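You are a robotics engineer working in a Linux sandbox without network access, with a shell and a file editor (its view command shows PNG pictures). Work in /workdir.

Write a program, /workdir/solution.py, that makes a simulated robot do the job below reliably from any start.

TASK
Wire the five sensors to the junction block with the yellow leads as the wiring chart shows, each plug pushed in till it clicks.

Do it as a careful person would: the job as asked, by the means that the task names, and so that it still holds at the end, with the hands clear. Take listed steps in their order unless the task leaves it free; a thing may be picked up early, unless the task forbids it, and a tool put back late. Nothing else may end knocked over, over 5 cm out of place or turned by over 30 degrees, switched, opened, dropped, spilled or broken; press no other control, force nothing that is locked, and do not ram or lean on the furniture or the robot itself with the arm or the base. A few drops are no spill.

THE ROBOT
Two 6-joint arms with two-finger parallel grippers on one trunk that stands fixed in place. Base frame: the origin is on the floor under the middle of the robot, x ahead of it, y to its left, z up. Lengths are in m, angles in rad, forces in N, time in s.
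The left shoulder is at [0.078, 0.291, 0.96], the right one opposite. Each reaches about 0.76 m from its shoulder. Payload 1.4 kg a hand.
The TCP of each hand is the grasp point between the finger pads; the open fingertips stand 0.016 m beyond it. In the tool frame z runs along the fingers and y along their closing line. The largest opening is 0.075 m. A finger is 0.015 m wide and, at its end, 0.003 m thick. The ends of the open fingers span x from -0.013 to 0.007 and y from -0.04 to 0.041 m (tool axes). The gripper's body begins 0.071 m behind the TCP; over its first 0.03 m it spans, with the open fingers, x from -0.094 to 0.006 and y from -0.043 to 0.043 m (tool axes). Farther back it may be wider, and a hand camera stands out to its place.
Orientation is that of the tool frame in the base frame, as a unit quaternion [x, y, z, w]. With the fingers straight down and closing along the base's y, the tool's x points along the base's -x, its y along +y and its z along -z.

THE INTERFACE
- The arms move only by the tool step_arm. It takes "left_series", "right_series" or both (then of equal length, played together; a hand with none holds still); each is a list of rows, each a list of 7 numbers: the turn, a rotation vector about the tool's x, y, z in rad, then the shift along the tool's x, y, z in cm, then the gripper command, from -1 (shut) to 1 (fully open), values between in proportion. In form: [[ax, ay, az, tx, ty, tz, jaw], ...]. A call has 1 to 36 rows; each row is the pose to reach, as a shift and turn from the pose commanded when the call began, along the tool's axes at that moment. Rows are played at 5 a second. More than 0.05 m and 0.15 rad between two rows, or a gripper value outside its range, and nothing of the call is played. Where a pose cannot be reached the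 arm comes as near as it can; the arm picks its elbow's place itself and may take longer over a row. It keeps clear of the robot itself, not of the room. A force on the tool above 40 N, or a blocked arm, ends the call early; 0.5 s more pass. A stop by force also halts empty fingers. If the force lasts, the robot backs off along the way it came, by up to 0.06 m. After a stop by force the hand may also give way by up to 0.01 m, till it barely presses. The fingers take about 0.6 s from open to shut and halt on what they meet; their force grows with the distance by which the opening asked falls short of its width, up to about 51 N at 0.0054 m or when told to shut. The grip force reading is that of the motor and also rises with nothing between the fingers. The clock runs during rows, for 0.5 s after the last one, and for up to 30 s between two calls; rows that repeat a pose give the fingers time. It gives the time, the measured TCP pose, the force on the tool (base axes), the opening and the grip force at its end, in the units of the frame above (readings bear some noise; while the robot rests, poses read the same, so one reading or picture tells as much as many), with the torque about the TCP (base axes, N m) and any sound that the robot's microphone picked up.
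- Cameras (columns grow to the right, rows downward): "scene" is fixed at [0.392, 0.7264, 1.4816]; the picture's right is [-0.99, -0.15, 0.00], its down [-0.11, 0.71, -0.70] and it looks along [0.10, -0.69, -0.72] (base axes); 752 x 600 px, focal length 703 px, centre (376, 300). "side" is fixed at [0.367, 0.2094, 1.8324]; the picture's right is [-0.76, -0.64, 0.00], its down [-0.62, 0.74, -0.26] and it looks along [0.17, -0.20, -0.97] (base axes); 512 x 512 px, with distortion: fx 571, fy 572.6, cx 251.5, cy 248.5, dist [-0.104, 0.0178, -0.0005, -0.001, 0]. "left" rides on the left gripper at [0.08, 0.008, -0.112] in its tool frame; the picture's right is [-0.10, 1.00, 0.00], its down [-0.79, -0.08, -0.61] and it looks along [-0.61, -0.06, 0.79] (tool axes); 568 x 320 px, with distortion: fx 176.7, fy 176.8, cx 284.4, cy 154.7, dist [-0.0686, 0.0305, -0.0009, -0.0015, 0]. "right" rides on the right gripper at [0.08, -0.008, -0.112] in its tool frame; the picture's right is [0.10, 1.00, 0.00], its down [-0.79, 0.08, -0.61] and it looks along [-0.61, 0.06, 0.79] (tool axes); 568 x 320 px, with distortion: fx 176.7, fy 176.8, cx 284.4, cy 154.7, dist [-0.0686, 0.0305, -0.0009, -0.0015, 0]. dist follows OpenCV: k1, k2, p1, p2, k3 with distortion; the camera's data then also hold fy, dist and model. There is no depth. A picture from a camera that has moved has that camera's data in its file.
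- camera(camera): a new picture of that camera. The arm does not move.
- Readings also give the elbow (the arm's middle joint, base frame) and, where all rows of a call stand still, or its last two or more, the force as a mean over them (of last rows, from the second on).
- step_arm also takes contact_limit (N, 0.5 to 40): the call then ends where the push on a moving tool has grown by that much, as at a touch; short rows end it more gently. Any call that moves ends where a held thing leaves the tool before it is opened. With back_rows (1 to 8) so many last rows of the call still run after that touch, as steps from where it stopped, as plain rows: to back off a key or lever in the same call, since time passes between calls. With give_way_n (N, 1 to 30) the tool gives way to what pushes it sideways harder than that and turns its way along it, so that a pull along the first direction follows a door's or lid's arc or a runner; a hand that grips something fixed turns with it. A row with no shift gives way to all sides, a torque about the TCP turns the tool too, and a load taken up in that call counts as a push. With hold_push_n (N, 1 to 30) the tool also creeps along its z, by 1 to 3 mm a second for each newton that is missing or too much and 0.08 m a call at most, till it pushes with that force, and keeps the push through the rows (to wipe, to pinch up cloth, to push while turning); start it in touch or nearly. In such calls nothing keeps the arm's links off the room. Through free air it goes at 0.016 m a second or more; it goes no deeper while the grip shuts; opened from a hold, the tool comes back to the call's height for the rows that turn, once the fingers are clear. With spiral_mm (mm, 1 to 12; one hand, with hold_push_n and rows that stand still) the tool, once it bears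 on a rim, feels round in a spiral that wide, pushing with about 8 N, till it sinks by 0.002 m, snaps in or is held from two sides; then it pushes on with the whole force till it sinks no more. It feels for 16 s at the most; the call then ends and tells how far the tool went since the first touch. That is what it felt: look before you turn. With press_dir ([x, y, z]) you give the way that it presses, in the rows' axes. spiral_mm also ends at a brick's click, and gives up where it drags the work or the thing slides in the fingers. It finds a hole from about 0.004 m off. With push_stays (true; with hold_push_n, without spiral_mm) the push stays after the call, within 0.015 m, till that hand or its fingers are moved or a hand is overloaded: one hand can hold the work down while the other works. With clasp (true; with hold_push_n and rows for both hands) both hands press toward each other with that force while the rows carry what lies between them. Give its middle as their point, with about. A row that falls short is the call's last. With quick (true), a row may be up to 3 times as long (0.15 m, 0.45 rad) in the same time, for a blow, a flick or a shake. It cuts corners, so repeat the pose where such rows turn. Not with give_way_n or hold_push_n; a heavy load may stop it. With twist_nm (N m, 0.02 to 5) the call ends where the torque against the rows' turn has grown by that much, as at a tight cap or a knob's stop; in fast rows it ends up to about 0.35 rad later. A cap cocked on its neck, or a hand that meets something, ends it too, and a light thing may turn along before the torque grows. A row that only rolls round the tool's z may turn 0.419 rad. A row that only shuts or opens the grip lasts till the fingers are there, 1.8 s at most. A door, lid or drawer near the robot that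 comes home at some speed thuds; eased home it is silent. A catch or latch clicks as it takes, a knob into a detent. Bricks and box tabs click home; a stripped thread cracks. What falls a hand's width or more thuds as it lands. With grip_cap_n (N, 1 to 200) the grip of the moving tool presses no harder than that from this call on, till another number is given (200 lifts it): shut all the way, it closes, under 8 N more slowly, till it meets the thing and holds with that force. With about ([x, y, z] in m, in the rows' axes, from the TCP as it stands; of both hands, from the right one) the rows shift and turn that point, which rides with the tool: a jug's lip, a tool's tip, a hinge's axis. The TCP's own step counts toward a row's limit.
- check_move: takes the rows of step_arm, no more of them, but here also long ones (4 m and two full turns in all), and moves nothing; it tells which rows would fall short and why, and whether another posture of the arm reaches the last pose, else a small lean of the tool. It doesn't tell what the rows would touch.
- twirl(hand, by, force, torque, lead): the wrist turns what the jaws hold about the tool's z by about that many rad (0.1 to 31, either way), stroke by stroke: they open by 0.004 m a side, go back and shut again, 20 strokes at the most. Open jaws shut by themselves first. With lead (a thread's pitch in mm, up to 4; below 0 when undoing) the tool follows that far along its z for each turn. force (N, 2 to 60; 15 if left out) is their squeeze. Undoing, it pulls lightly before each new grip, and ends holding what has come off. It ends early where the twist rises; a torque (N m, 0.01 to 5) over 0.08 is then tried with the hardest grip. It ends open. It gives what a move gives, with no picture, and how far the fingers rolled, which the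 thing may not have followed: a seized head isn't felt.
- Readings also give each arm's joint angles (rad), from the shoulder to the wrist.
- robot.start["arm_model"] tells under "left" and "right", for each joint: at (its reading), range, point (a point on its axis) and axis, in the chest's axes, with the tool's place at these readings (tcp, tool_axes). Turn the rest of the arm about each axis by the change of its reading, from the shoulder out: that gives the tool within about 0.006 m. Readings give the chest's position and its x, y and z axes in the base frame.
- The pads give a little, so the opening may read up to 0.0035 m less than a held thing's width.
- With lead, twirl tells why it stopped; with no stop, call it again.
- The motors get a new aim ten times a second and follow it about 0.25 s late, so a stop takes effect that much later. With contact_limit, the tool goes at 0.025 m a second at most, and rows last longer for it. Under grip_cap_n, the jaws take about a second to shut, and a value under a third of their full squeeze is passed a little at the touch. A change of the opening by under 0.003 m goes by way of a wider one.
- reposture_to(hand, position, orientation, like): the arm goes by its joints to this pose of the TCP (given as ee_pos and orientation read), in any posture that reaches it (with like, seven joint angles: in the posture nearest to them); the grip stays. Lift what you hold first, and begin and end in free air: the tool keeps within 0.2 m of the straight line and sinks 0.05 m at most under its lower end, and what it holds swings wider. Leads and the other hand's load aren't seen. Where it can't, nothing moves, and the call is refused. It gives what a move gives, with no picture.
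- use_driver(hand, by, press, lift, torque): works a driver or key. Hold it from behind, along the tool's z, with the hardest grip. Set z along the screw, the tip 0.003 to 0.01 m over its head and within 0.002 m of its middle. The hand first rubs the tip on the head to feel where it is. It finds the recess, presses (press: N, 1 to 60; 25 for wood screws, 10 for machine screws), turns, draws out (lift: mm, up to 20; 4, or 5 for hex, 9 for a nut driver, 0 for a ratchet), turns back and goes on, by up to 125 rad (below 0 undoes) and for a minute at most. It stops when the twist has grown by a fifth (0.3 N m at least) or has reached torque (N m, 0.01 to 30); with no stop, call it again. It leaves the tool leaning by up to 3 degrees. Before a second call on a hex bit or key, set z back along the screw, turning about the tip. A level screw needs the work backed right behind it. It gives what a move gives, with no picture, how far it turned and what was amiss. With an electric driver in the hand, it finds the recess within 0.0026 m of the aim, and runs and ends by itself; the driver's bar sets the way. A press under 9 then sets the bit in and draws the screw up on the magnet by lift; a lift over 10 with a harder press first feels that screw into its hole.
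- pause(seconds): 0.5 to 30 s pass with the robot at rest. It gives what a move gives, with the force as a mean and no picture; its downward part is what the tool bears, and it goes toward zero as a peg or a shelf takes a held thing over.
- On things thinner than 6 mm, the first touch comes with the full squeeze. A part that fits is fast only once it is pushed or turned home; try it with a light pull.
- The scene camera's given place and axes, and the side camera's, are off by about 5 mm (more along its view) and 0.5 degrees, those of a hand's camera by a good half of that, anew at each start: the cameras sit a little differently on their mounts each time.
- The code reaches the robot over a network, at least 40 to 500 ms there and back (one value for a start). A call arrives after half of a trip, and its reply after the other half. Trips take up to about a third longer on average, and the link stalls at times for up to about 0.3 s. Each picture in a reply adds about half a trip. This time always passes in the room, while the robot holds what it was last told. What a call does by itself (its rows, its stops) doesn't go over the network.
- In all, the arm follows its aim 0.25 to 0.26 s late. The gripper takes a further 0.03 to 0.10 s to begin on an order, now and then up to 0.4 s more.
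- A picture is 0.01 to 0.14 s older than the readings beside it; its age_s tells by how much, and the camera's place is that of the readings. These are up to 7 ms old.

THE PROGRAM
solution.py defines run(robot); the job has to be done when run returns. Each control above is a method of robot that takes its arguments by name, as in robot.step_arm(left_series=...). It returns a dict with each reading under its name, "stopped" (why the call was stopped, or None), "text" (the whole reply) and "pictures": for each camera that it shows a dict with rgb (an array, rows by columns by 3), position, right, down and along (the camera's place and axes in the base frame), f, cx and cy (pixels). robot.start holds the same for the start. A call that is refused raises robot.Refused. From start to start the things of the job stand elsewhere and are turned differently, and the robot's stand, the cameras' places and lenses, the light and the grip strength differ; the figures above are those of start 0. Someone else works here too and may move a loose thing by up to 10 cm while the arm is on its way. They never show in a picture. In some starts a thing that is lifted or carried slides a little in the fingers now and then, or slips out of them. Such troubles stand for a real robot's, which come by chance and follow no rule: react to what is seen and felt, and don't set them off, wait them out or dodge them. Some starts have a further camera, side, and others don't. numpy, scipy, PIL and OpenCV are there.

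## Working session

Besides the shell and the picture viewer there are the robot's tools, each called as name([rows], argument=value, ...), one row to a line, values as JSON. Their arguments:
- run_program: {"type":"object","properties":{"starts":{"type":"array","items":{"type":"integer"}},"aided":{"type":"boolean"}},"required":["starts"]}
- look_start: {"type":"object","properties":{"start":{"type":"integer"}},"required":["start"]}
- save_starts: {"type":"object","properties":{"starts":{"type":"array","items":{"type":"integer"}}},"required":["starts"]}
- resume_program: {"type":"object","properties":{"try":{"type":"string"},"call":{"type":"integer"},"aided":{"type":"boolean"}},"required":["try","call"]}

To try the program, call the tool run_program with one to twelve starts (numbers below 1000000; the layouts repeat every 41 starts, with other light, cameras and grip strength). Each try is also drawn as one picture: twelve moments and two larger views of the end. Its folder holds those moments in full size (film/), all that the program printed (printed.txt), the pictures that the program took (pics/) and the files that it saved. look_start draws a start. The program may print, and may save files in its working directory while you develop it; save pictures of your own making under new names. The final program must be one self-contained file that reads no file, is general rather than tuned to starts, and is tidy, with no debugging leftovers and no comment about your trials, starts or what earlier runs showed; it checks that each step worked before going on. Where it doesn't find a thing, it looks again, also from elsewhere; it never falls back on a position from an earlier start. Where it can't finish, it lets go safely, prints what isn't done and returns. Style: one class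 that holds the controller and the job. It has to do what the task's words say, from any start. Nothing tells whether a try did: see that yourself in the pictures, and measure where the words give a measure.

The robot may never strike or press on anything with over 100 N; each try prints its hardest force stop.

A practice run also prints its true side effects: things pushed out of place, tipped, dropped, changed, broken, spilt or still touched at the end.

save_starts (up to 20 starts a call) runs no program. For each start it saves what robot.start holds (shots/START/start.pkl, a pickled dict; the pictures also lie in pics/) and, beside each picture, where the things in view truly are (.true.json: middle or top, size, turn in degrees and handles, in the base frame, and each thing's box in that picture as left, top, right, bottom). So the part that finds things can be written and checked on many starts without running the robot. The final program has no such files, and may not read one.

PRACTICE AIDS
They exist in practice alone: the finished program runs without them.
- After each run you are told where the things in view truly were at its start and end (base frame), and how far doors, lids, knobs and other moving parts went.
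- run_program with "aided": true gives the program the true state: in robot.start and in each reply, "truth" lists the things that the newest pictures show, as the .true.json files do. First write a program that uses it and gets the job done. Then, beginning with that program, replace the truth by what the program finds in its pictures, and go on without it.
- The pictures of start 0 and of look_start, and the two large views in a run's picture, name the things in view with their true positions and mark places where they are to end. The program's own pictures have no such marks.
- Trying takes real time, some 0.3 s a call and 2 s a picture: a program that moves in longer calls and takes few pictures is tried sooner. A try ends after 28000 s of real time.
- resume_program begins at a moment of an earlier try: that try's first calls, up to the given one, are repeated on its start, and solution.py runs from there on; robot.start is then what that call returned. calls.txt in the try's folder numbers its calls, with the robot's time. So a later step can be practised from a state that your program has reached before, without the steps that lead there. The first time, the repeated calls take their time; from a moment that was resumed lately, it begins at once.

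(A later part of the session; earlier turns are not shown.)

```bash
cd /workdir && cat src/20_move.py src/30_plate.py
```

```text
    # -------------------------------------------------------------------- motion

    def note(self, reply):
        self.reading = reply
        self.sounds += str(reply.get("heard", "")).replace(",", " ").split()
        return reply

    def force(self, hand):
        return np.array(self.reading.get(hand + "_mean force",
                                         self.reading[hand + "_contact_force"]))

    def rows(self, hand, origin, postures):
        origin = self.forward(hand, origin)
        moves = [between(origin, self.forward(hand, q)) for q in postures]
        return {hand + "_series": [np.r_[m[3:], 100 * m[:3], self.jaw[hand]].tolist()
                                   for m in moves]}

    def relax(self, hand):
        """Command the arm to be where it is, so that its command is known again."""
        here = self.read_pose(hand)
        self.aim[hand], self.load[hand] = self.joints(hand), np.zeros(6)
        for away in (0, 0.005, 0.015):
            goal = shifted(here, [away, 0, away])
            try:
                self.note(self.robot.reposture_to(
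                    hand=hand, position=goal[:3, 3].tolist(),
                    orientation=Rotation.from_matrix(goal[:3, :3]).as_quat().tolist(),
                    like=list(self.reading[hand + "_joint angles"])))
            except self.robot.Refused:
                continue
            self.aim[hand] = self.inverse(hand, goal)
            return

    def play(self, hand, postures, **options):
        """Command these postures in turn, in steps short enough; True if all were played."""
        path = [self.aim[hand]]
        for goal in postures:
            start = path[-1]
            for count in itertools.count(1):
                steps = [start + (goal - start) * k / count for k in range(count + 1)]
                tools = [self.forward(hand, q) for q in steps]
                moves = np.array([between(a, b) for a, b in zip(tools, tools[1:])])
                if (np.linalg.norm(moves.reshape(-1, 2, 3), axis=2) < (0.04, 0.14)).all():
                    break
            path += steps[1:]
        for first in range(0, len(path) - 1, 36):
            part = path[first:first + 37]
            reply = self.note(self.robot.step_arm(**self.rows(hand, part[0], part[1:]), **options))
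            self.aim[hand] = part[-1]
            if reply["stopped"] or "out of reach" in reply["text"]:
                self.relax(hand)
                return False
        return True

    def set_jaw(self, hand, opening, rows=2, **options):
        self.jaw[hand] = float(np.clip(opening / 0.0375 - 1, -1, 1))
        return self.play(hand, [self.aim[hand]] * rows, **options)

    @staticmethod
    def lag(q):
        """How far each joint trails its command through friction."""
        return JOINT_LAG * [1, 0.55 + 1.1 * max(np.sin(q[1]), 0), 1, 1, 1, 1]

    def strain(self, hand, q, push, point):
        """How far the commands must lead the soft joints for a point of the tool to push so."""
        return self.jacobian(hand, q, point).T @ push / JOINT_STIFFNESS

    def glide(self, hand, goal, step=0.02, push=(0, 0, 0), point=(0, 0, 0), urge=2.0, **options):
        """Take the tool along a straight line, at its end pushing with a point of it.

        Each joint's command leads by its friction; a joint that fell short before leads by more,
        up to urge times as much.
        """
        q = self.joints(hand)
        start = self.tool(hand)
        move = between(start, goal)
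        before, after = self.load[hand], self.strain(hand, self.posture(hand, goal), push, point)
        count = int(np.ceil(max(np.linalg.norm(move[:3]) / step, np.linalg.norm(move[3:]) / 0.1,
                                np.abs(after - before).max() / 0.015, 1)))
        lead, path = self.aim[hand] - q - before, []
        for k in range(1, count + 1):
            ahead = self.posture(hand, start @ nudge(move * k / count))
            way, lag = np.sign(ahead - q), self.lag(ahead)
            share = ramp(np.abs(ahead - q) * count, 0.0005, 0.002)
            lead = np.clip(lead + share * (way * np.maximum(way * lead, 0.7 * lag) - lead),
                           -urge * lag, urge * lag)
            path.append(ahead + lead + before + (after - before) * k / count)
            q = ahead
        self.load[hand] = after
        return self.play(hand, path + path[-1:], **options)

    def settle(self, hand, goal, point, within, tries=4):
        """Close in on a pose until a point of the tool is within these x, y, z bounds of it."""
        for _ in range(tries):
            if (np.abs(apply(goal, point) - apply(self.tool(hand), point)) < within).all():
                break
            self.glide(hand, goal, 0.008)

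    # -------------------------------------------------- cameras and the mounting plate

    def view_of(self, name, picture):
        rotation = np.column_stack([picture["right"], picture["down"], picture["along"]])
        view = Record(name=name, rgb=np.asarray(picture["rgb"], np.float32), fixed=False,
                      pose=pose(Rotation.from_matrix(rotation).as_matrix(), picture["position"]),
                      K=np.array([[picture["f"], 0, picture["cx"]],
                                  [0, picture.get("fy", picture["f"]), picture["cy"]], [0, 0, 1]]),
                      dist=np.array(picture.get("dist", np.zeros(5)), float))
        if name in HANDS:
            view.q, view.opening = self.joints(name), self.reading[name + "_opening"]
            view.mount = np.linalg.inv(self.read_pose(name)) @ view.pose
            view.pose = self.eye(view)
        return view

    def eye(self, view, error=None):
        """Where a hand's camera truly was."""
        error = self.error[view.name] if error is None else error
        return self.tool(view.name, view.q, error) @ view.mount @ nudge(error[MOUNT])

    def look(self, name, fix=True):
        """A new picture; a hand's picture also corrects that arm's calibration."""
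        view = self.view_of(name, self.robot.camera(camera=name)["pictures"][name])
        if name in HANDS and fix:
            self.fix_hand(view)
        return view

    def plate_edges(self):
        """Points on the plate's colour edges: place, outward normal, both colours, weight."""
        rows = []

        def edge(a, b, z, normal, inner, outer, weight, count):
            for t in (np.arange(count) + 0.5) / count:
                x, y = np.add(a, np.subtract(b, a) * t)
                rows.append([x * MM, y * MM, z * MM, *normal, 0, inner, outer, weight])

        for y, s in itertools.product(PORT_Y, (1, -1)):
            edge((-33.4, y + 12.3 * s), (-16.8, y + 12.3 * s), 0, (0, s), WHITE, YELLOW, 1, 5)
            edge((-34.35, y + 6 * s), (-34.35, y + 11.5 * s), 0, (-1, 0), WHITE, YELLOW, 1, 2)
            edge((-15.75, y + 6 * s), (-15.75, y + 11.5 * s), 0, (1, 0), WHITE, YELLOW, 1, 3)
        for y, stripe in zip(SENSOR_Y, self.stripes):
            edge((-34.85, y - 21), (-34.85, y + 21), SENSOR_Z, (-1, 0), WHITE, DARK, 0.7, 8)
            edge((-20.25, y - 21), (-20.25, y + 21), SENSOR_Z, (1, 0), WHITE, stripe, 1, 8)
            edge((-12.2, y - 21), (-12.2, y + 21), SENSOR_Z, (1, 0), stripe, DARK, 1, 8)
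            for s in (1, -1):
                side = y + 23.35 * s
                edge((-18.8, side), (-13.7, side), SENSOR_Z, (0, s), stripe, DARK, 1, 3)
                edge((-33.4, side), (-21.8, side), SENSOR_Z, (0, s), WHITE, DARK, 0.7, 3)
        edge((20.2, -105), (20.2, 105), -1, (1, 0), YELLOW, STEEL, 0.7, 30)
        edge((-54.5, -330), (-54.5, 340), TABLE_Z + 4, (-1, 0), STEEL, WOOD, 0.2, 40)
        rows = np.array(rows)
        return Record(points=rows[:, :3], normals=rows[:, 3:6], inner=rows[:, 6].astype(int),
                      outer=rows[:, 7].astype(int), weight=rows[:, 8])

    def plate_patches(self):
        """Points inside the plate's coloured areas, and their colours."""
        rows = []
        for y, s in itertools.product(PORT_Y, (1, -1)):
            rows += [(x, y + 9 * s, 0, WHITE) for x in (-31, -25, -20)]
            rows += [(x, y + d * s, 0, YELLOW) for x, d in ((-25, 17), (-11, 12), (15, 6), (2, 16))]
        for (y, stripe), d in itertools.product(zip(SENSOR_Y, self.stripes), range(-18, 19, 9)):
            rows += [(x, y + d, SENSOR_Z, colour) for x, colour in
                     ((-15.5, stripe), (-17, stripe), (-22.5, WHITE), (-9, DARK))]
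        rows = np.array(rows)
        return rows[:, :3] * MM, rows[:, 3].astype(int)

    @staticmethod
    def colour_maps(rgb):
        """How much each pixel looks like each colour up to DARK."""
        value = rgb.max(2)
        tint, level = (rgb + 8) / (value[..., None] + 8), value / np.percentile(value, 75)
        maps = []
        for index, colour in enumerate(list(COLOURS.values())[:DARK]):
            gap = (tint - np.add(colour, 8) / (max(colour) + 8)) ** 2
            gap = gap @ (1, 1, 0.3 if index == YELLOW else 1)
            floor = 0.55 if index == WHITE else 0.2
            maps.append(np.exp(-gap / (0.03 if index >= YELLOW else 0.05))
                        * ramp(level, floor, floor + 0.25))
        return np.array(maps + [ramp(level, 0.65, 0.45)], np.float32)

    def match_colours(self, view, doubt):
        """The camera correction, drawn from its doubt, that best lays the plate on its colours."""
        points, colours = self.plate_patches()
        points = apply(np.linalg.inv(view.pose) @ self.plate, points)
        maps = np.pad(self.colour_maps(view.rgb) - 0.25, ((0, 0), (1, 1), (1, 1)))
        root, random = np.linalg.cholesky(doubt), np.random.default_rng(0)
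        draws = np.vstack([np.zeros(6), 1.3 * random.normal(size=(2500, 6))])
        for stage, sigma in enumerate((3, 2, 1.5, 1)):
            soft = np.array([blur(m, sigma) for m in maps])
            soft[:, [0, -1]] = soft[:, :, [0, -1]] = 0
            moves = draws @ root.T
            local = (points - moves[:, None, :3]) @ turn(moves[:, 3:])
            u, v = np.moveaxis(np.round(project(view, local, np.eye(4))).astype(int) + 1, -1, 0)
            score = soft[colours, v.clip(0, soft.shape[1] - 1), u.clip(0, soft.shape[2] - 1)]
            best = draws[np.argsort(0.3 * (draws ** 2).sum(1) - score.sum(1))[:20]]
            draws = np.vstack([best, np.repeat(best, 50, 0)
                               + 0.35 * 0.7 ** stage * random.normal(size=(1000, 6))])
        return root @ best[0]

    def match_edges(self, view, place, edges, reach):
        """Seek each edge point along its normal: points, pixels, normals, weights, total weight."""
        points = apply(self.plate, edges.points)
        outward = edges.normals @ self.plate[:3, :3].T * MM
        pixels = project(view, points, place)
        along = project(view, points + np.cross(outward, UP), place) - pixels
        normals = unit(along[:, ::-1] * (1, -1))
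        scale = (normals * (project(view, points + outward, place) - pixels)).sum(1)
        normals *= np.sign(scale)[:, None]
        steps = np.arange(-reach - 2, reach + 2.01, 0.5)
        profile = sample(view.rgb, pixels[:, None] + steps[:, None] * normals[:, None])
        palette = np.array(list(COLOURS.values()), float)
        inner, outer = palette[edges.inner], palette[edges.outer]
        contrast = np.linalg.norm(inner - outer, axis=1)[:, None]
        wanted = np.hstack([inner, outer])[:, None]
        seen = np.concatenate([profile[:, :-6], profile[:, 6:]], 2)
        gain = (seen * wanted).sum(2) / (wanted ** 2).sum(2)
        misfit = np.linalg.norm(seen - gain[..., None] * wanted, axis=2) / (gain * contrast + 1)
        slope = ((profile[:, 1:-5] - profile[:, 5:-1]) * (inner - outer)[:, None]).sum(2)
        slope /= contrast ** 2
        before, here, after, misfit = slope[:, :-2], slope[:, 1:-1], slope[:, 2:], misfit[:, 1:-1]
        merit = np.where((here >= before) & (here > after) & (misfit < 0.45) & (here > 0.15),
                         here * (0.7 - misfit), -1)
        best = np.arange(len(merit)), merit.argmax(1)
        offset = steps[4:-4][best[1]] + 0.25 * (before - after)[best] / np.minimum(
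            (before - 2 * here + after)[best], -1e-6)
        weight = (edges.weight * ramp(np.abs(scale), 0.15, 0.7)
                  * ramp(np.linalg.norm(along, axis=1), 0, 1)
                  * ((pixels > 4) & (pixels < np.array(view.rgb.shape[1::-1]) - 5)).all(1))
        found = (merit[best] > 0) & (weight > 0)
        pixels = pixels + offset[:, None] * normals
        return points[found], pixels[found], normals[found], weight[found], weight.sum()

    def register(self, view, doubt):
        """The camera correction that fits the plate, with its remaining doubt; None if unsure."""
        move, edges = self.match_colours(view, doubt), self.plate_edges()
        whiten = np.linalg.inv(np.linalg.cholesky(doubt))
        for reach in (5, 3, 2, 1.5):
            points, pixels, normals, weight, total = self.match_edges(
                view, view.pose @ nudge(move), edges, reach)

            def miss(v):
                return ((project(view, points, view.pose @ nudge(v)) - pixels) * normals).sum(1)

            def cost(v):
                r = miss(v) / (0.3 * reach)
                return np.r_[np.sign(r) * np.sqrt(np.log1p(r * r)) * weight, whiten @ v]

            fit = least_squares(cost, move, x_scale=np.sqrt(np.diag(doubt)), max_nfev=25)
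            move = fit.x
        support = weight[np.abs(miss(move)) < 0.7].sum()
        view.support = support, total
        if support < max(30, 0.45 * total):
            return None
        return move, np.linalg.inv(fit.jac.T @ fit.jac)

    def fix_hand(self, view):
        """Update an arm's calibration from how its camera sees the plate."""
        hand = view.name
        error, keep = self.error[hand], np.ones(len(SPREAD))
        keep[LOCAL] = 0.97 * self.kinship(hand, view.q)
        error *= keep
        doubt = self.doubt[hand] * np.outer(keep, keep) + np.diag((1 - keep ** 2) * SPREAD ** 2)
        self.fixed_at[hand], self.doubt[hand] = view.q, doubt
        view.pose = self.eye(view)
        slope = np.array([between(view.pose, self.eye(view, error + 1e-5 * step)) / 1e-5
                          for step in np.eye(len(SPREAD))]).T
        before = slope @ doubt @ slope.T
        found = self.register(view, before)
        if found:
            gain = doubt @ slope.T @ np.linalg.inv(before)
            error += gain @ found[0]
            doubt += gain @ (found[1] - before) @ gain.T
            view.pose, view.fixed = self.eye(view), True

    def fix_fingers(self, views):
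        """Calibrate a camera's mount from the open fingertips, dark in all of these views."""
        view, hand = views[-1], views[-1].name
        error, doubt = self.error[hand], self.doubt[hand]
        bright = np.max([v.rgb.max(2) / np.percentile(v.rgb.max(2), 75) for v in views], 0)

        def tips(e):
            return project(view, FINGER_APEX * [[1, 1, 1], [1, -1, 1]],
                           view.mount @ nudge(e[MOUNT])).ravel()

        grid = np.stack(np.meshgrid(np.arange(-14, 14.1, 0.25), np.arange(-14, 24.1, 0.25)), -1)
        seen = []
        for guess in tips(error).reshape(2, 2):
            patch = sample(bright.astype(np.float32), guess + grid)
            dark = patch < 0.5 * np.percentile(patch, 5) + 0.5 * min(np.percentile(patch, 70), 1.1)
            _, labels, stats, _ = cv2.connectedComponentsWithStats(dark.astype(np.uint8))
            if len(stats) < 2:
                return False
            finger = grid[labels == 1 + stats[1:, cv2.CC_STAT_AREA].argmax()]
            top = finger[:, 1].min()
            seen += [guess[0] + finger[finger[:, 1] < top + 1.3, 0].mean(), guess[1] + top]
        miss = seen - tips(error)
        if np.abs(miss).max() > 13 or np.abs(miss[:2] - miss[2:]).max() > 7:
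            return False
        slope = np.array([(tips(error + 1e-5 * step) - tips(error)) / 1e-5
                          for step in np.eye(len(SPREAD))]).T
        gain = doubt @ slope.T @ np.linalg.inv(slope @ doubt @ slope.T + 0.4 ** 2 * np.eye(4))
        error += gain @ miss
        doubt -= gain @ slope @ doubt
        return True

    def find_plate(self, view):
        """Seek the level plate anywhere before the robot; True if this view shows it."""
        cell, (points, colours) = 0.004, self.plate_patches()
        xs, ys = np.arange(0.05, 0.95, cell), np.arange(-0.8, 0.8, cell)
        maps, best = self.colour_maps(view.rgb), (0,)
        maps[:YELLOW] = maps[:YELLOW].max(0)
        for z in np.arange(0.65, 0.9, 0.02):
            pixels = project(view, np.stack(np.meshgrid(xs, ys, [z], indexing="ij"), -1)[:, :, 0])
            flat = np.pad([blur(sample(m, pixels), 0.8) for m in maps], ((0,), (90,), (90,)))
            for yaw in np.arange(-0.3, 0.31, 0.025):
                cells = np.round(points @ turn(yaw * UP).T / cell).astype(int) + 90
                score = sum(flat[c, i:i + len(xs), j:j + len(ys)]
                            for c, (i, j, _) in zip(colours, cells))
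                i, j = np.unravel_index(score.argmax(), score.shape)
                best = max(best, (score[i, j], xs[i], ys[j], z, yaw))
        if best[0] < 0.15 * len(points):
            return False
        self.plate = pose(turn(best[4] * UP), best[1:4])
        slope = np.array([between(view.pose, self.plate @ nudge(1e-5 * step)
                                  @ np.linalg.inv(self.plate) @ view.pose) / 1e-5
                          for step in np.eye(6)]).T
        spread = np.diag([0.006, 0.015, 0.015, 0.0003, 0.0003, 0.02]) ** 2
        found = self.register(view, slope @ spread @ slope.T)
        if not found:
            return False
        self.plate = view.pose @ np.linalg.inv(view.pose @ nudge(found[0])) @ self.plate
        self.plate = pose(axes(UP, self.plate[:3, 0]), self.plate[:3, 3])
        self.table = self.plate[2, 3] + TABLE_Z * MM
        return True
```

```bash
cd /workdir && cat src/40_plug.py dev/lab.py dev/vis.py dev/mont.py solution.py
```

```text
    # ------------------------------------------------------ seeing plugs and leads

    def camera_in_hand(self, view):
        return view.mount @ nudge(self.error[view.name][MOUNT])

    def finger_mask(self, view):
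        """1 where a view is free of its hand's fingers."""
        mask = np.ones(view.rgb.shape[:2], np.float32)
        if view.name in HANDS:
            for side in (1, -1):
                finger = project(view, (FINGER + [0, view.opening / 2, 0]) * [1, side, 1],
                                 self.camera_in_hand(view))
                cv2.fillConvexPoly(mask, cv2.convexHull(np.round(finger).astype(np.int32)), 0)
                mask[int(finger[3, 1]):, 160:-160] = 0
        return mask

    def lead_maps(self, view):
        """How black, metallic and cable-yellow each pixel is against the wood, and if it counts."""
        if not hasattr(view, "maps"):
            rgb = view.rgb + 4
            r, g, b = np.moveaxis(rgb, 2, 0)
            wooden = (r > 1.15 * b) & (r < 2.3 * b) & (g < 0.97 * r) & (g > 0.65 * r) & (r > 60)
            wood = np.median(rgb[wooden], 0) if wooden.sum() > 500 else COLOURS["wood"]
            r, g, b = np.moveaxis(np.log(rgb / wood), 2, 0)
            cable = ramp(g - b, 0.1, 0.35) * ramp(g - r, 0, 0.07) * ramp(g, -1.6, -1.1)
            black = ramp(np.exp(g), 0.7, 0.3) * (1 - cable) * ramp(b - r, -0.15, 0.15)
            metal = ramp(b - r, 0.04, 0.25) * (1 - 0.6 * black)
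            maps = np.dstack([black, metal, cable, np.ones_like(g)]).astype(np.float32)
            view.maps = blur(maps * self.finger_mask(view)[..., None], 0.5)
        return view.maps

    @staticmethod
    def plug_pattern():
        """Points in and around a plug: along, across, pixels further out; each map's weight."""
        rows = []
        for begin, end, radius, look in PLUG:
            count, weights = round((end - begin) / 2.2), np.r_[np.eye(3)[look], -0.5]
            for along, side in itertools.product(
                    begin + (np.arange(count) + 0.5) * (end - begin) / count, (1, -1)):
                for share, out in ((0.75, 1.3), (0.25, 2.5)) if radius > 5 else ((0.35, 1.5),):
                    rows.append([along * MM, side * share * radius * MM, 0, *weights])
                    rows.append([along * MM, side * radius * MM, side * out, *-weights])
        rows += [[along * MM, across * MM, 0, -0.5, -1, 0, 0.5]
                 for along in (-1.2, -3) for across in (-1, 0, 1)]
        rows = np.array(rows)
        return rows[:, :3].T, rows[:, 3:] / (0.5 * len(rows))

    def plug_score(self, view, tips, ways):
        """How well plugs with these tips, pointing these ways, match a view: 1 at best."""
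        (along, across, out), weights = self.pattern
        rays = tips - view.pose[:3, 3]
        across = across + out * (rays @ view.pose[:3, 2:3]) / view.K[0, 0]
        points = (tips[:, None] - along[:, None] * ways[:, None]
                  + across[..., None] * unit(np.cross(ways, rays))[:, None])
        return (sample(self.lead_maps(view), project(view, points)) * weights).sum((1, 2))

    @staticmethod
    def climb(score, spread, draws=1500):
        """The offsets within about this spread that maximise a score, and that score."""
        random = np.random.default_rng(0)
        tries = np.vstack([np.zeros(len(spread)), random.uniform(-1, 1, (draws, len(spread)))])
        for width in (0.15, 0.07, 0.03, 0.012, 0):
            values = score(tries * spread)
            best = tries[np.argsort(-values)[:8]]
            tries = np.vstack([best, np.repeat(best, 20, 0)
                               + width * random.normal(size=(160, len(spread)))])
        return best[0] * spread, values.max()

    def fit_plug(self, view, waist, way, reach, swing, draws=1500):
        """The lying plug that a view shows near this one."""
        def plugs(offsets):
            return waist + offsets * [1, 1, 0], turn(offsets * UP) @ way

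        def score(offsets):
            waists, ways = plugs(offsets)
            return self.plug_score(view, waists + WAIST * ways, ways)

        offsets, match = self.climb(score, [reach, reach, swing], draws)
        waist, way = plugs(offsets)
        return Record(waist=waist, way=way, match=match)

    def find_plugs(self, view):
        """All that looks like a plug lying on the table or the plate, the best first."""
        cell = 0.002
        grid = np.stack(np.meshgrid(np.arange(-0.14, 0.42, cell), np.arange(-0.56, 0.58, cell),
                                    [TABLE_Z * MM + PLUG_RADIUS], indexing="ij"), -1)[:, :, 0]
        flat = sample(self.lead_maps(view), project(view, apply(self.plate, grid)))
        black = flat[..., BLACK]
        spots = blur(black - cv2.morphologyEx(black, cv2.MORPH_OPEN, np.ones((13, 13))), 2)
        near_cable = cv2.dilate(blur(flat[..., CABLE], 1), np.ones((41, 41))) > 0.15
        peaks = (spots == cv2.dilate(spots, np.ones((7, 7)))) & (spots > 0.25) & near_cable
        places = grid[peaks][np.argsort(-spots[peaks])]
        places = places[gap(places, self.fittings()[1:]).min(1) > 0.003][:40]
        plugs = [self.fit_plug(view, apply(self.plate, place), self.plate[:3, 1], 0.006, np.pi, 500)
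                 for place in places]
        return sorted(plugs, key=lambda plug: -plug.match)

    def trace(self, view, plugs):
        """For each two plugs, the cost of the best lead-long yellow line that joins them."""
        step, bends = 0.008, np.linspace(-0.45, 0.45, 11)
        cable = self.lead_maps(view)[..., CABLE]
        cable = cable - cv2.morphologyEx(cable, cv2.MORPH_OPEN, np.ones((15, 15)))
        tails = np.array([plug.waist - (TAIL - WAIST) * plug.way for plug in plugs])[:, :2]
        headings = np.array([np.arctan2(plug.way[1], plug.way[0]) for plug in plugs])
        costs = np.full((len(plugs),) * 2, float(LEAD / step))
        for index, tail in enumerate(tails):
            at, heading, cost = tail[None], headings[[index]] + np.pi, np.zeros(1)
            for count in range(1, round(LEAD / step) + 3):
                heading = (heading[:, None] + bends).ravel()
                cost = (cost[:, None] + 4 * bends ** 2).ravel()
                at = np.repeat(at, len(bends), 0) + step * np.c_[np.cos(heading), np.sin(heading)]
                points = np.c_[at, np.full(len(at), self.table + 0.002 + 0.004 / count)]
                cost = cost + 1 - sample(cable, project(view, points[None]))[0]
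                order = np.argsort(cost)
                cells = np.round(np.c_[at / 0.002, heading / 0.2][order]) @ [1, 2e3, 4e6]
                keep = order[np.sort(np.unique(cells, return_index=True)[1])[:400]]
                at, heading, cost = at[keep], heading[keep], cost[keep]
                arrival = (cost[:, None] + ((at[:, None] - tails) ** 2).sum(2) / 0.005 ** 2
                           + 4 * (1 - np.cos(heading[:, None] - headings))
                           + ((count * step - LEAD) / 0.008) ** 2)
                costs[index] = np.minimum(costs[index], arrival.min(0))
        return np.minimum(costs, costs.T)
import sys, pickle, os, time
sys.path.insert(0,'/workdir/dev')
from wiring import *
np.set_printoptions(precision=4,suppress=True,linewidth=170)
class Lab(Wiring):
    """development wrapper: logs, checkpoints"""
    def __init__(s,robot,state=None):
        s.out=open('out.txt','w',buffering=1); s.log=[]
        if state:
            super().__init__(Record(start=pickle.load(open('/workdir/shots/0/start.pkl','rb')))); s.__dict__.update(pickle.load(open(state,'rb'))); s.robot=robot; s.pattern=s.plug_pattern()
            s.reading.update({k:v for k,v in robot.start.items()})
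        else: super().__init__(robot); s.calls=0
        outer=s
        class R:
            start=robot.start; Refused=robot.Refused
            def __getattr__(_,n):
                f=getattr(robot,n)
                def g(**kw):
                    outer.calls+=1; r=f(**kw)
                    if 'truth' in r: outer.truth=r['truth']
                    if n!='camera':
                        for l in r['text'].split('\n'):
                            if l.strip() and not l.startswith(('left_','right_','chest','clock','left joints','right joints','stops so')): outer.p('   >>',n,l)
                    return r
                return g
        s.robot=R(); s.truth=robot.start.get('truth')
    def p(s,*a): print(f'[{s.calls} {s.reading["clock"]:.0f}s]',' '.join(str(round(x,4) if isinstance(x,float) else x) for x in a).replace('array',''),file=s.out)
    def look(s,name,fix=True,tag=''):
        v=super().look(name,fix)
        s.log.append(dict(cam=name,tag=f'{s.calls} {tag}',pic=dict(rgb=v.rgb.astype(np.uint8)),view={k:x for k,x in v.__dict__.items() if k!='rgb'},plate=s.plate,truth=s.truth,
                     tool={h:s.tool(h) for h in HANDS},error={h:s.error[h].copy() for h in HANDS},r={k:x for k,x in s.reading.items() if k not in('pictures','arm_model','truth')}))
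        return v
    def checkpoint(s,name=None):
        pickle.dump({k:({a:b for a,b in v.items() if a!='pictures'} if k=='reading' else v) for k,v in s.__dict__.items() if k not in('out','log','robot')},open(f'state_{s.calls}.pkl','wb')); s.p('CHECKPOINT',name)
    def save(s): pickle.dump(s.log,open('log.pkl','wb'))
    def tplugs(s): return [t for t in s.truth if t['name']=='sensor plug']
    def tnear(s,p):
        t=min(s.tplugs(),key=lambda t:np.linalg.norm(np.subtract(t['centre'],p))); return np.array(t['centre']),t['tilt'],t['yaw']
    def err(s,h,goal):
        t=s.tool(h); return np.round((t[:3,3]-goal[:3,3])*1000,1),np.round(np.degrees(Rotation.from_matrix(t[:3,:3]@goal[:3,:3].T).as_rotvec()),1)
    def go(s,h,goal,**kw):
        q=s.posture(h,goal)
        if s.margin(h,q)<0: s.p('MARGIN',s.margin(h,q),q)
        return s.play(h,[q],**kw)
def guarded(f,state=None):
    def run(robot):
        w=Lab(robot,state)
        try: f(w)
        except Exception:
            import traceback; w.p(traceback.format_exc()); print(traceback.format_exc())
        w.save()
    return run
PARK=lambda s: pose(axes([0.3,0,-1],[-1,0,0]),[0.25,0.5*s,1.0])
def setup(w,hands=('right','left')):
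    views={h:[w.view_of(h,w.robot.start['pictures'][h])] for h in HANDS}
    for h,s in HANDS.items():
        w.go(h,PARK(s)); views[h].append(w.look(h,False))
    v=w.look('scene'); w.p(w.find_plate(v),w.plate[:3,3]); w.T0=w.tplugs()
    for h in hands:
        s=HANDS[h]
        for k,(p,z,x) in enumerate((([0.0,0.16*s,0.12],[0.3,0,-1],[-1,0,0]),([0.0,0.14*s,0.08],[0.3,0.1*s,-1],[0,s,0]),([-0.0,0.14*s,0.09],[0.8,-0.3*s,-1],[-1,0,0]))):
            g=pose(axes(z,x),apply(w.plate,p)); w.go(h,g)
            e0=w.tool(h); v=w.look(h); views[h].append(v)
            w.p(h,k,v.fixed,np.round(v.support),'moved',*w.err(h,e0))
            if k==1: w.p('fingers',w.fix_fingers(views[h]))
        if h!=hands[-1]: w.go(h,PARK(s))
def lk(w,h,tag=''):
    e0=w.tool(h); v=w.look(h,tag=tag); w.p('look',tag,v.fixed,np.round(v.support),'moved',*w.err(h,e0)); return v
def pick(w,h,c,way,th,lean=0.0,back=0.028,cap=200):
    c=np.r_[c[:2],w.table+PLUG_RADIUS]; w.set_jaw(h,0.035)
    def G(dz):
        R=turn(lean*way)@axes(way*np.sin(th)-UP*np.cos(th),way)
        low=(FINGER[:2]@R.T)[:,2].min(); g=np.array([0,0,(PLUG_RADIUS+low)/R[2,2]])
        return pose(R,c+(WAIST-back)*way-R@g+dz*UP)
    w.go(h,G(0.08))
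    for dz in (0.04,0.015):
        v=lk(w,h,'pick'); c,way,m=w.fit_plug(v,c,way,0.018); w.p(c,way,m); w.glide(h,G(dz)); w.p(*w.err(h,G(dz)))
    v=lk(w,h,'pick'); c,way,m=w.fit_plug(v,c,way,0.01); w.p(c,way,m)
    w.settle(h,G(0.012),np.zeros(3),[0.002,0.002,0.004]); w.p('F',w.force(h))
    w.glide(h,G(0.002),0.003); w.p(*w.err(h,G(0)),'F',w.force(h))
    w.glide(h,G(0),0.003,push=-2*UP,point=[0,0,0.015]); w.p(*w.err(h,G(0)),'F',w.force(h))
    w.glide(h,shifted(w.tool(h),0.0005*UP),0.003); w.p(*w.err(h,G(0)),'F',w.force(h))
    w.set_jaw(h,0,rows=8,grip_cap_n=cap); w.p('open',w.reading[h+'_opening'],w.reading[h+'_gripper_force'],*w.err(h,G(0)),w.force(h))
    T=np.linalg.inv(w.tool(h)); w.tip=apply(T,c+WAIST*way)*[1,0,1]; w.way=unit((T[:3,:3]@way)*[1,0,1]); w.p('tip',w.tip,w.way)
    lk(w,h,'shut'); w.p(w.tnear(c))
    w.glide(h,G(0.08)); lk(w,h,'lift'); w.p(w.tnear(w.tool(h)[:3,3]),w.reading[h+'_opening'],w.force(h))
def upright(w,p,az,tilt=0):
    f=np.array([np.cos(az),np.sin(az),0])
    R=turn(tilt*np.cross(UP,f))@axes(-UP,f)@axes(w.way,[-w.way[2],0,w.way[0]]).T
    return pose(R,p-R@w.tip)
def sock(w,k): return apply(w.plate,np.array([0,PORT_Y[k],0] if k<5 else [SENSOR_X,SENSOR_Y[k-5],SENSOR_Z])*MM)
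import sys; sys.path.insert(0,'/workdir/dev')
from wiring import *; from mont import *; import time
np.set_printoptions(precision=4,suppress=True,linewidth=170)
def W(i=0): return Wiring(Record(start=pickle.load(open(f'/workdir/shots/{i}/start.pkl','rb'))))
def V(w,l):
    w.plate=l['plate']; w.error=l['error']; w.reading=l['r']
    if w.plate is not None: w.table=w.plate[2,3]+TABLE_Z*MM
    return Record(rgb=l['pic']['rgb'].astype(np.float32),**{k:v for k,v in l['view'].items() if k!='maps'})
def outline(v,tip,way):
    b=unit(np.cross(way,tip-v.pose[:3,3])); P=[]
    for a,e,r,_ in PLUG: P+=[(a,r),(e,r)]
    P=np.array(P+[(a,-r) for a,r in P[::-1]])*MM
    return project(v,tip-P[:,:1]*way+P[:,1:]*b)
def crop(img,c,polys=(),r=45,z=4,pts=()):
    x0,y0=int(c[0])-r,int(c[1])-r
    im=cv2.warpAffine(np.clip(img,0,255).astype(np.uint8),np.array([[z,0,-x0*z],[0,z,-y0*z]],float),(2*r*z,2*r*z),flags=cv2.INTER_CUBIC)
    for k,p in enumerate(polys): cv2.polylines(im,[np.round((p-[x0,y0])*z*16).astype(np.int32)],True,[(255,0,255),(0,255,255),(0,255,0)][k%3],1,cv2.LINE_AA,4)
    for p in pts: cv2.circle(im,tuple(np.round((p-[x0,y0])*z).astype(int).tolist()),2,(255,0,0),-1)
    return im
import sys,pickle,cv2,numpy as np,glob
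def last(): return sorted(glob.glob('/workdir/runs/*'),key=lambda s:int(s.split('/')[-1].split('_')[0]))[-1]
def rundir(n): return last() if n in('l',None) else (glob.glob(f'/workdir/runs/{int(n):03d}_*')[0] if '_' not in str(n) else '/workdir/runs/%03d_start%s'%(int(n.split('_')[0]),n.split('_')[1]))
def load(n=None): return pickle.load(open(rundir(n)+'/log.pkl','rb'))
def mont(ims,cols,out='/workdir/tmp/m.png',w=None):
    if w: ims=[cv2.resize(i,(w,int(i.shape[0]*w/i.shape[1])),interpolation=cv2.INTER_CUBIC if w>i.shape[1] else cv2.INTER_AREA) for i in ims]
    ims=[i if i.ndim==3 else np.dstack([i]*3) for i in ims]
    W=max(i.shape[1] for i in ims); rows=[]
    for k in range(0,len(ims),cols):
        ch=ims[k:k+cols]; H=max(i.shape[0] for i in ch); r=np.zeros((H,W*cols,3),np.uint8)
        for j,i in enumerate(ch): r[:i.shape[0],j*W:j*W+i.shape[1]]=np.clip(i,0,255)
        rows.append(r)
    cv2.imwrite(out,np.vstack(rows)[...,::-1])
def lab(im,t):
    im=np.ascontiguousarray(im).copy(); cv2.putText(im,str(t),(3,13),0,0.45,(0,0,0),3); cv2.putText(im,str(t),(3,13),0,0.45,(0,255,255),1); return im
if __name__=='__main__':
    L=load(sys.argv[1]); idx=eval(sys.argv[2]) if len(sys.argv)>2 and sys.argv[2]!='all' else range(len(L))
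    mont([lab(L[i]['pic']['rgb'],f"{i} {L[i]['cam']} {L[i]['tag']}") for i in idx],int(sys.argv[3]) if len(sys.argv)>3 else 3,w=int(sys.argv[4]) if len(sys.argv)>4 else None)
import sys; sys.path.insert(0,'/workdir/dev')
from lab import *
def job(w):
    h='left'; w.relax(h); w.table=w.plate[2,3]-0.03
    c=np.array([0.562,0.345,w.table+PLUG_RADIUS]); way=np.array([0,1.,0]); w.set_jaw(h,0.03); R=axes([0,0.1,-1],way)
    G=lambda back,dz: pose(R,c+(WAIST-back)*way+(0.0095+dz)*UP)
    w.go(h,G(0.028,0.06)); w.glide(h,G(0.028,0.01)); v=lk(w,h); c,_,m=w.fit_plug(v,c,way)
    for back in (28,40,44,47,50,53,56,60,10,6,3,0,-3,-6,-9,-12):
        w.settle(h,G(back*MM,0.001),np.zeros(3),0.001,2); v=w.look(h); c2,_,m=w.fit_plug(v,c,way,0.01,0.3); c=c2 if m>0.25 else c
        w.set_jaw(h,0,rows=6,grip_cap_n=10); w.p(back,'tip in tool',apply(np.linalg.inv(w.tool(h)),c+WAIST*way)*1000,m,w.reading[h+'_opening'],w.tnear(c)); w.set_jaw(h,0.03,4)
run=guarded(job,'/workdir/runs/010_start5/state_18.pkl')
```

View /workdir/start0/pics/000_scene.png

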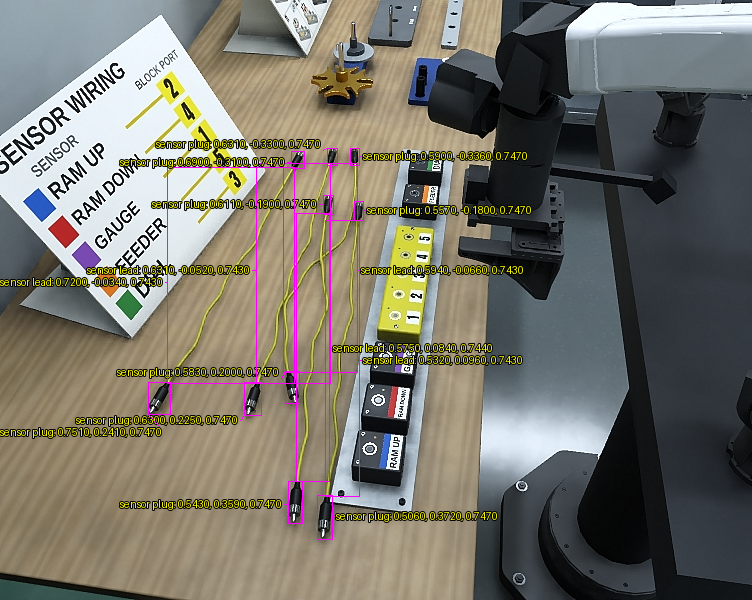

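```bash
cd /workdir && cat dev/reach.py dev/t3.py dev/truecam.py && ls runs && ls runs/017_start5 && cat runs/017_start5/solution.py 2>/dev/null; cat runs/017_start5/out.txt | cut -c1-220
```

```text
import sys; sys.path.insert(0,'/workdir/dev')
from vis import *
w=W(0)
def hand_balls(o):
    B=[]
    for s in (1,-1):
        for t in np.linspace(0,1,6):
            B+=[(5-3*t,s*(o/2+1.5+22*t),14-60*t,2+6*t),(-2-84*t,s*(o/2+1.5+22*t),14-68*t,2+6*t)]
        B+=[(x,s*30,-86,17) for x in (-80,-44,-8)]
    B+=[(-44,0,z,33) for z in (-120,-150,-175)]+[(87,0,-125,20),(55,0,-132,8),(20,0,-138,8)]
    return np.array(B)*MM
def balls(h,q,o):
    T=w.forward(h,q); H=hand_balls(o); a=w.links[h]; P=np.c_[apply(T,H[:,:3]),H[:,3]]
    R=turn([0,0,q[0]]); f=q[1]+q[2]+a.bend
    el=a.foot+R@[a.shoulder+a.upper*np.sin(q[1]),0,a.upper*np.cos(q[1])]; wp=el+R@[a.fore*np.sin(f),0,a.fore*np.cos(f)]
    return np.vstack([P,np.r_[wp,0.04],np.r_[(wp+el)/2,0.04]])
def boxes(px,py,skip):
    B=[(-0.2,-0.44,0.76,0.16,0.44,0.85),(0.02,0.26,0.85,0.11,0.34,1.0),(0.02,-0.34,0.85,0.11,-0.26,1.0),(px-0.13,-2,0,2,2,0.74)]
    L=[(-55,-340,-30,35,350,-24),(-40,-110,-30,20,110,0)]+[(-38,y-25,-30,18,y+25,8) for y in SENSOR_Y]
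    L+=[(s[0]-6,s[1]-6,s[2],s[0]+6,s[1]+6,s[2]+45) for k,s in enumerate(SOCK) if k!=skip]
    return np.vstack([B,np.array(L)*MM+[px,py,0.77]*2])
SOCK=np.array([(0,y,0) for y in PORT_Y]+[(2,y,8) for y in SENSOR_Y])
def clear(P,B):
    d=np.maximum(B[:,:3]-P[:,None,:3],P[:,None,:3]-B[:,3:]); d=np.linalg.norm(np.maximum(d,0),axis=2)+np.minimum(d.max(2),0)
    return (d-P[:,3:]).min()
if __name__=='__main__':
  for px in (0.265,0.315,0.365,0.465):
    for phi in (-45,0,15,30,45,60):
        s=f'{px} phi {phi:3d} '
        for py in (-0.06,0.04,0.14):
            s+=' | '
            for k in (5,6,7,0,2,4,8,9):
                f=np.radians(phi); way=np.array([np.sin(f),0,np.cos(f)]); tip=np.array([0,0,0.0105])+0.028*way; n=0
                for h in HANDS:
                  for az in np.radians(np.arange(-180,180,15)):
                    R=axes(-UP,[np.cos(az),np.sin(az),0])@axes(way,[-way[2],0,way[0]]).T
                    ok=True
                    for dz in (-0.009,0.03):
                        q=w.inverse(h,pose(R,SOCK[k]*MM+[px,py,0.77+dz]-R@tip))
                        ok=ok and w.margin(h,q)>0.1 and clear(balls(h,q,25),boxes(px,py,k))>0.007
                    n+=ok
                s+=f'{n:3d}'
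        print(s)
import sys; sys.path.insert(0,'/workdir/dev')
from truecam import truth
from vis import *
P=pickle.load(open('/workdir/tmp/plates.pkl','rb'))
for i in eval(sys.argv[1]):
    w=W(i); w.plate=P[i,'scene']; w.table=w.plate[2,3]+TABLE_Z*MM; v=w.view_of('scene',w.robot.start['pictures']['scene']); t=time.time()
    F=w.find_plugs(v); T=[p for l in truth(i) for p in l]; got={}; false=[]
    for f in F:
        d=[np.linalg.norm((f.waist+0.0055*f.way-c)[:2]) for c,a in T]; k=int(np.argmin(d))
        if d[k]<0.02 and k not in got: got[k]=f; f.ang=np.degrees(np.arccos(np.clip(f.way@T[k][1],-1,1)))
        elif k not in got or np.linalg.norm(f.waist-got[k].waist)>0.011: false.append(round(float(f.match),2))
    t1=time.time(); ks=sorted(got); C=w.trace(v,[got[k] for k in ks]); tr=[C[a,b] for a in range(len(ks)) for b in range(a) if ks[a]//2==ks[b]//2]; fa=[C[a,b] for a in range(len(ks)) for b in range(a) if ks[a]//2!=ks[b]//2]
    print(i,len(got),len(T),np.round(sorted(f.match for f in got.values())[:4],2),'ang',int(max(f.ang for f in got.values())),'false',false[:3],'trace',np.round(tr).astype(int),np.round(sorted(fa)[:3]).astype(int),f'{t1-t:.1f} {time.time()-t1:.1f}')
# refine a fixed camera's pose from the true boxes of the plugs (development only)
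import json,pickle
from cam import *
from scipy.optimize import least_squares
def truth(i):
    th={}
    for c in ['scene','side','left','right']:
        for t in json.load(open(f'/workdir/shots/{i}/pics/000_{c}.true.json'))['things']:
            th.setdefault((t['name'],tuple(t.get('centre',[0]))),t)
    P=np.array([t['centre'] for t in th.values() if t['name']=='sensor plug'])
    leads=[]
    for t in th.values():
        if t['name']=='sensor lead':
            C=np.array(t['corners']); e=[C[C[:,1].argmax()],C[C[:,1].argmin()]]
            ids=[np.abs(np.linalg.norm(P-x-[0,s*0.026,0],axis=1)).argmin() for x,s in zip(e,(1,-1))]
            leads.append([(P[k],unit((P[k]-x)*[1,1,0])) for k,x in zip(ids,e)])
    return leads
def truecam(i,name):
    c=Cam(pickle.load(open(f'/workdir/shots/{i}/start.pkl','rb'))['pictures'][name])
    T=[t for t in json.load(open(f'/workdir/shots/{i}/pics/000_{name}.true.json'))['things'] if t['name']=='sensor plug' and 'box' in t]
    X=np.array([t['centre'] for t in T]); B=np.array([t['box'] for t in T]); uv=(B[:,:2]+B[:,2:])/2
    p0,R0=c.p.copy(),c.R.copy()
    def f(v):
        c.p=p0+v[:3]; c.R=rotv(v[3:])@R0
        return np.r_[(c.proj(X)-uv).ravel()/0.5,v[:3]/0.004,v[3:]/0.006]
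    r=least_squares(f,np.zeros(6),loss='soft_l1'); f(r.x); return c,r.x
002_start0
003_start0
004_start14
004_start5
004_start8
005_start14
005_start5
005_start8
006_start0
007_start0
007_start1
008_start0
008_start1
009_start0
009_start5
009_start8
010_start0
010_start5
011_start5
012_start5
013_start5
014_start5
015_start5
016_start5
017_start5
018_start5
019_start5
calls.txt
film
film.png
log.pkl
out.txt
pics
printed.txt
solution.py
state_33.pkl
state_58.pkl
import sys; sys.path.insert(0,'/workdir/dev')
from lab import *
def job(w):
    h='left'; w.relax(h); w.table=w.plate[2,3]-0.03; S=sock(w,6); az=0; off=np.array([0.417,0.375,0.78])-S
    def st(t,fix=True):
        v=w.look(h,fix,tag=t); c,tilt,yaw=w.tnear(w.tool(h)[:3,3]); T=w.tool(h); w.c=apply(np.linalg.inv(T),c-off)
        w.p(t,c,tilt,'in tool',np.round(1000*w.c,1),'tooltilt',round(np.degrees(np.arcsin(T[0,2])),1),np.round(w.force(h),1),w.reading[h+'_gripper_force']); return tilt
    pick(w,h,np.array([0.563,0.346]),np.array([0,1.,0]),0.3,cap=3); w.checkpoint()
    g=w.tip-0.028*w.way; w.p('g',g); phi0=np.arcsin(w.way[0])
    P=S+[0.016+0.002,0,-0.013]
    def G(t,d=(0,0,0)):
        a=np.radians(30+t*(8-30)); b=phi0+t*(np.radians(30)-phi0)-a
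        R=axes([np.sin(a),0,-np.cos(a)],[-1,0,0]); return pose(R,P+d+0.026*np.array([np.sin(b),0,np.cos(b)])-R@g)
    w.go(h,G(0,[0.005,0,0.06])); st('a')
    w.glide(h,G(0,[0.006,0,0.025])); st('b')
    w.glide(h,G(0,[0.004,0,0.0]),0.005); st('c'); F=0.3
    for t in (0,0.25,0.5,0.75,1,1,1):
        w.glide(h,G(t),0.003,push=[-F,0,0],point=w.tip); st(f't{t}'); e=(apply(w.tool(h),g)-apply(G(t),g))*1000; w.p(F,e); F+=0.1*e[0]
    w.play(h,[w.aim[h]]*3,grip_cap_n=200); st('hard')
    w.tip=apply(np.linalg.inv(w.tool(h)),P)*[1,0,1]; w.way=unit(w.tip-g); w.tip=g+0.028*w.way; w.p(w.tip,w.way)
    w.glide(h,G(1,[0.004,0,0]),0.005); w.glide(h,G(1,[0.004,0,0.025]),0.005); st('up'); w.checkpoint()
run=guarded(job,'/workdir/runs/010_start5/state_18.pkl')
[22 39s] look pick True [104. 130.] moved [ 1.9 -1.4 -2.5] [-0.2  0.2  0. ]
[22 39s] [0.5621 0.3452 0.7525] [-0.0049  1.      0.    ] 0.4166
[23 41s] [-0.3 -0.4 -0.6] [-0.   0.1 -0.2]
[24 41s] look pick True [107. 131.] moved [-0.2  0.2 -0.7] [ 0.   0.3 -0. ]
[24 41s] [0.5626 0.3451 0.7525] [-0.0005  1.      0.    ] 0.4427
[25 42s] [-1.7 -0.5  0.3] [-0.1  0.5 -0.1]
[26 42s] look pick True [ 89. 110.] moved [-0.  -0.1 -0.8] [-0.   0.1  0. ]
[26 42s] [0.5612 0.3446 0.7525] [-0.0079  1.      0.    ] 0.4555
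[26 42s] F [-1.2  0.7  0.9]
[27 44s] [0.3 0.7 0.6] [ 0.4 -0.3  0.2] F [ 3.9 -1.1  1.2]
[28 46s] [-0.1  0.4 -0.3] [ 0.1 -0.2 -0.2] F [2.2 0.1 3.6]
[29 47s] [-1.   0.9  1. ] [ 0.4  0.2 -0.2] F [-2.2  0.2  0.7]
[30 51s] open 0.013 6.2 [-1.8  0.5  0.8] [ 0.2  0.4 -0.2] [ 0.39  0.07 -0.01]
[30 51s] tip [0.026  0.     0.0184] [ 0.9543 -0.      0.2988]
[31 51s] look shut True [74. 96.] moved [ 0.2 -0.1 -0.3] [ 0.   0.  -0.1]
[31 51s] (([0.553, 0.355, 0.747]), 90, -3.0)
[33 53s] look lift True [103. 133.] moved [ 0.3 -0.8 -0.4] [-0.1 -0.1  0. ]
[33 53s] (([0.553, 0.354, 0.821]), 90, -50.0) 0.013 [ 0.6 -0.1 -1.5]
[33 53s] CHECKPOINT None
[33 53s] g [-0.0007  0.      0.01  ]
[35 56s] a [0.451 0.373 0.833] 44 in tool [ 6.7 -1.  13.8] tooltilt 28.6 [ 3.5  0.  -0.5] 6.0
[37 58s] b [0.454 0.372 0.802] 43 in tool [ 6.6 -1.4 14.4] tooltilt 30.3 [ 1.1 -0.1  1.8] 6.6
[39 60s] c [0.451 0.375 0.777] 43 in tool [ 6.5 -1.3 14.6] tooltilt 30.0 [ 1.2 -0.8  0.2] 6.0
[41 62s] t0 [0.45  0.374 0.776] 43 in tool [ 6.7 -1.6 14.3] tooltilt 30.4 [ 4.   0.5 -1.9] 6.6
[41 62s] 0.3 [ 1.6984  0.5765 -2.7002]
[43 63s] t0.25 [0.451 0.374 0.784] 47 in tool [ 6.6 -1.3 14.3] tooltilt 26.0 [-2.   0.5 -0.5] 5.9
[43 63s] 0.4698 [4.9012 0.2194 3.3778]
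[45 65s] t0.5 [0.452 0.374 0.784] 51 in tool [ 6.4 -1.6 14.7] tooltilt 20.9 [ 1.3  0.8 -0.9] 6.3
[45 65s] 0.96 [8.0489 0.5926 1.9253]
[47 67s] t0.75 [0.452 0.374 0.785] 51 in tool [ 5.5 -1.  14.9] tooltilt 15.1 [1.6 0.8 0.6] 4.7
[47 67s] 1.7648 [ 9.8792 -0.0356  1.1634]
[49 69s] t1 [0.448 0.374 0.785] 35 in tool [ 1.9 -1.8 19.4] tooltilt 9.3 [-0.5  0.1  0.6] 5.2
[49 69s] 2.7528 [4.3713 0.7368 3.5359]
[51 70s] t1 [0.447 0.374 0.782] 32 in tool [ 1.  -1.3 19.5] tooltilt 8.6 [2.2 0.3 2.1] 4.6
[51 70s] 3.1899 [2.5355 0.2906 0.4773]
[53 72s] t1 [0.446 0.374 0.78 ] 28 in tool [ 0.  -1.5 20.2] tooltilt 8.2 [ 3.2 -0.6  1.6] 4.5
[53 72s] 3.4434 [ 0.5612  0.4354 -0.9476]
[55 73s] hard [0.446 0.374 0.78 ] 28 in tool [-0.1 -1.3 20.1] tooltilt 8.2 [ 0.6 -0.4  0.6] 51.8
[55 73s] [0.0141 0.     0.0338] [ 0.5293 -0.      0.8484]
[58 78s] up [0.443 0.373 0.802] 30 in tool [-0.4 -1.6 21.2] tooltilt 6.7 [ 0.7 -0.3 -1.6] 51.9
[58 78s] CHECKPOINT None
```

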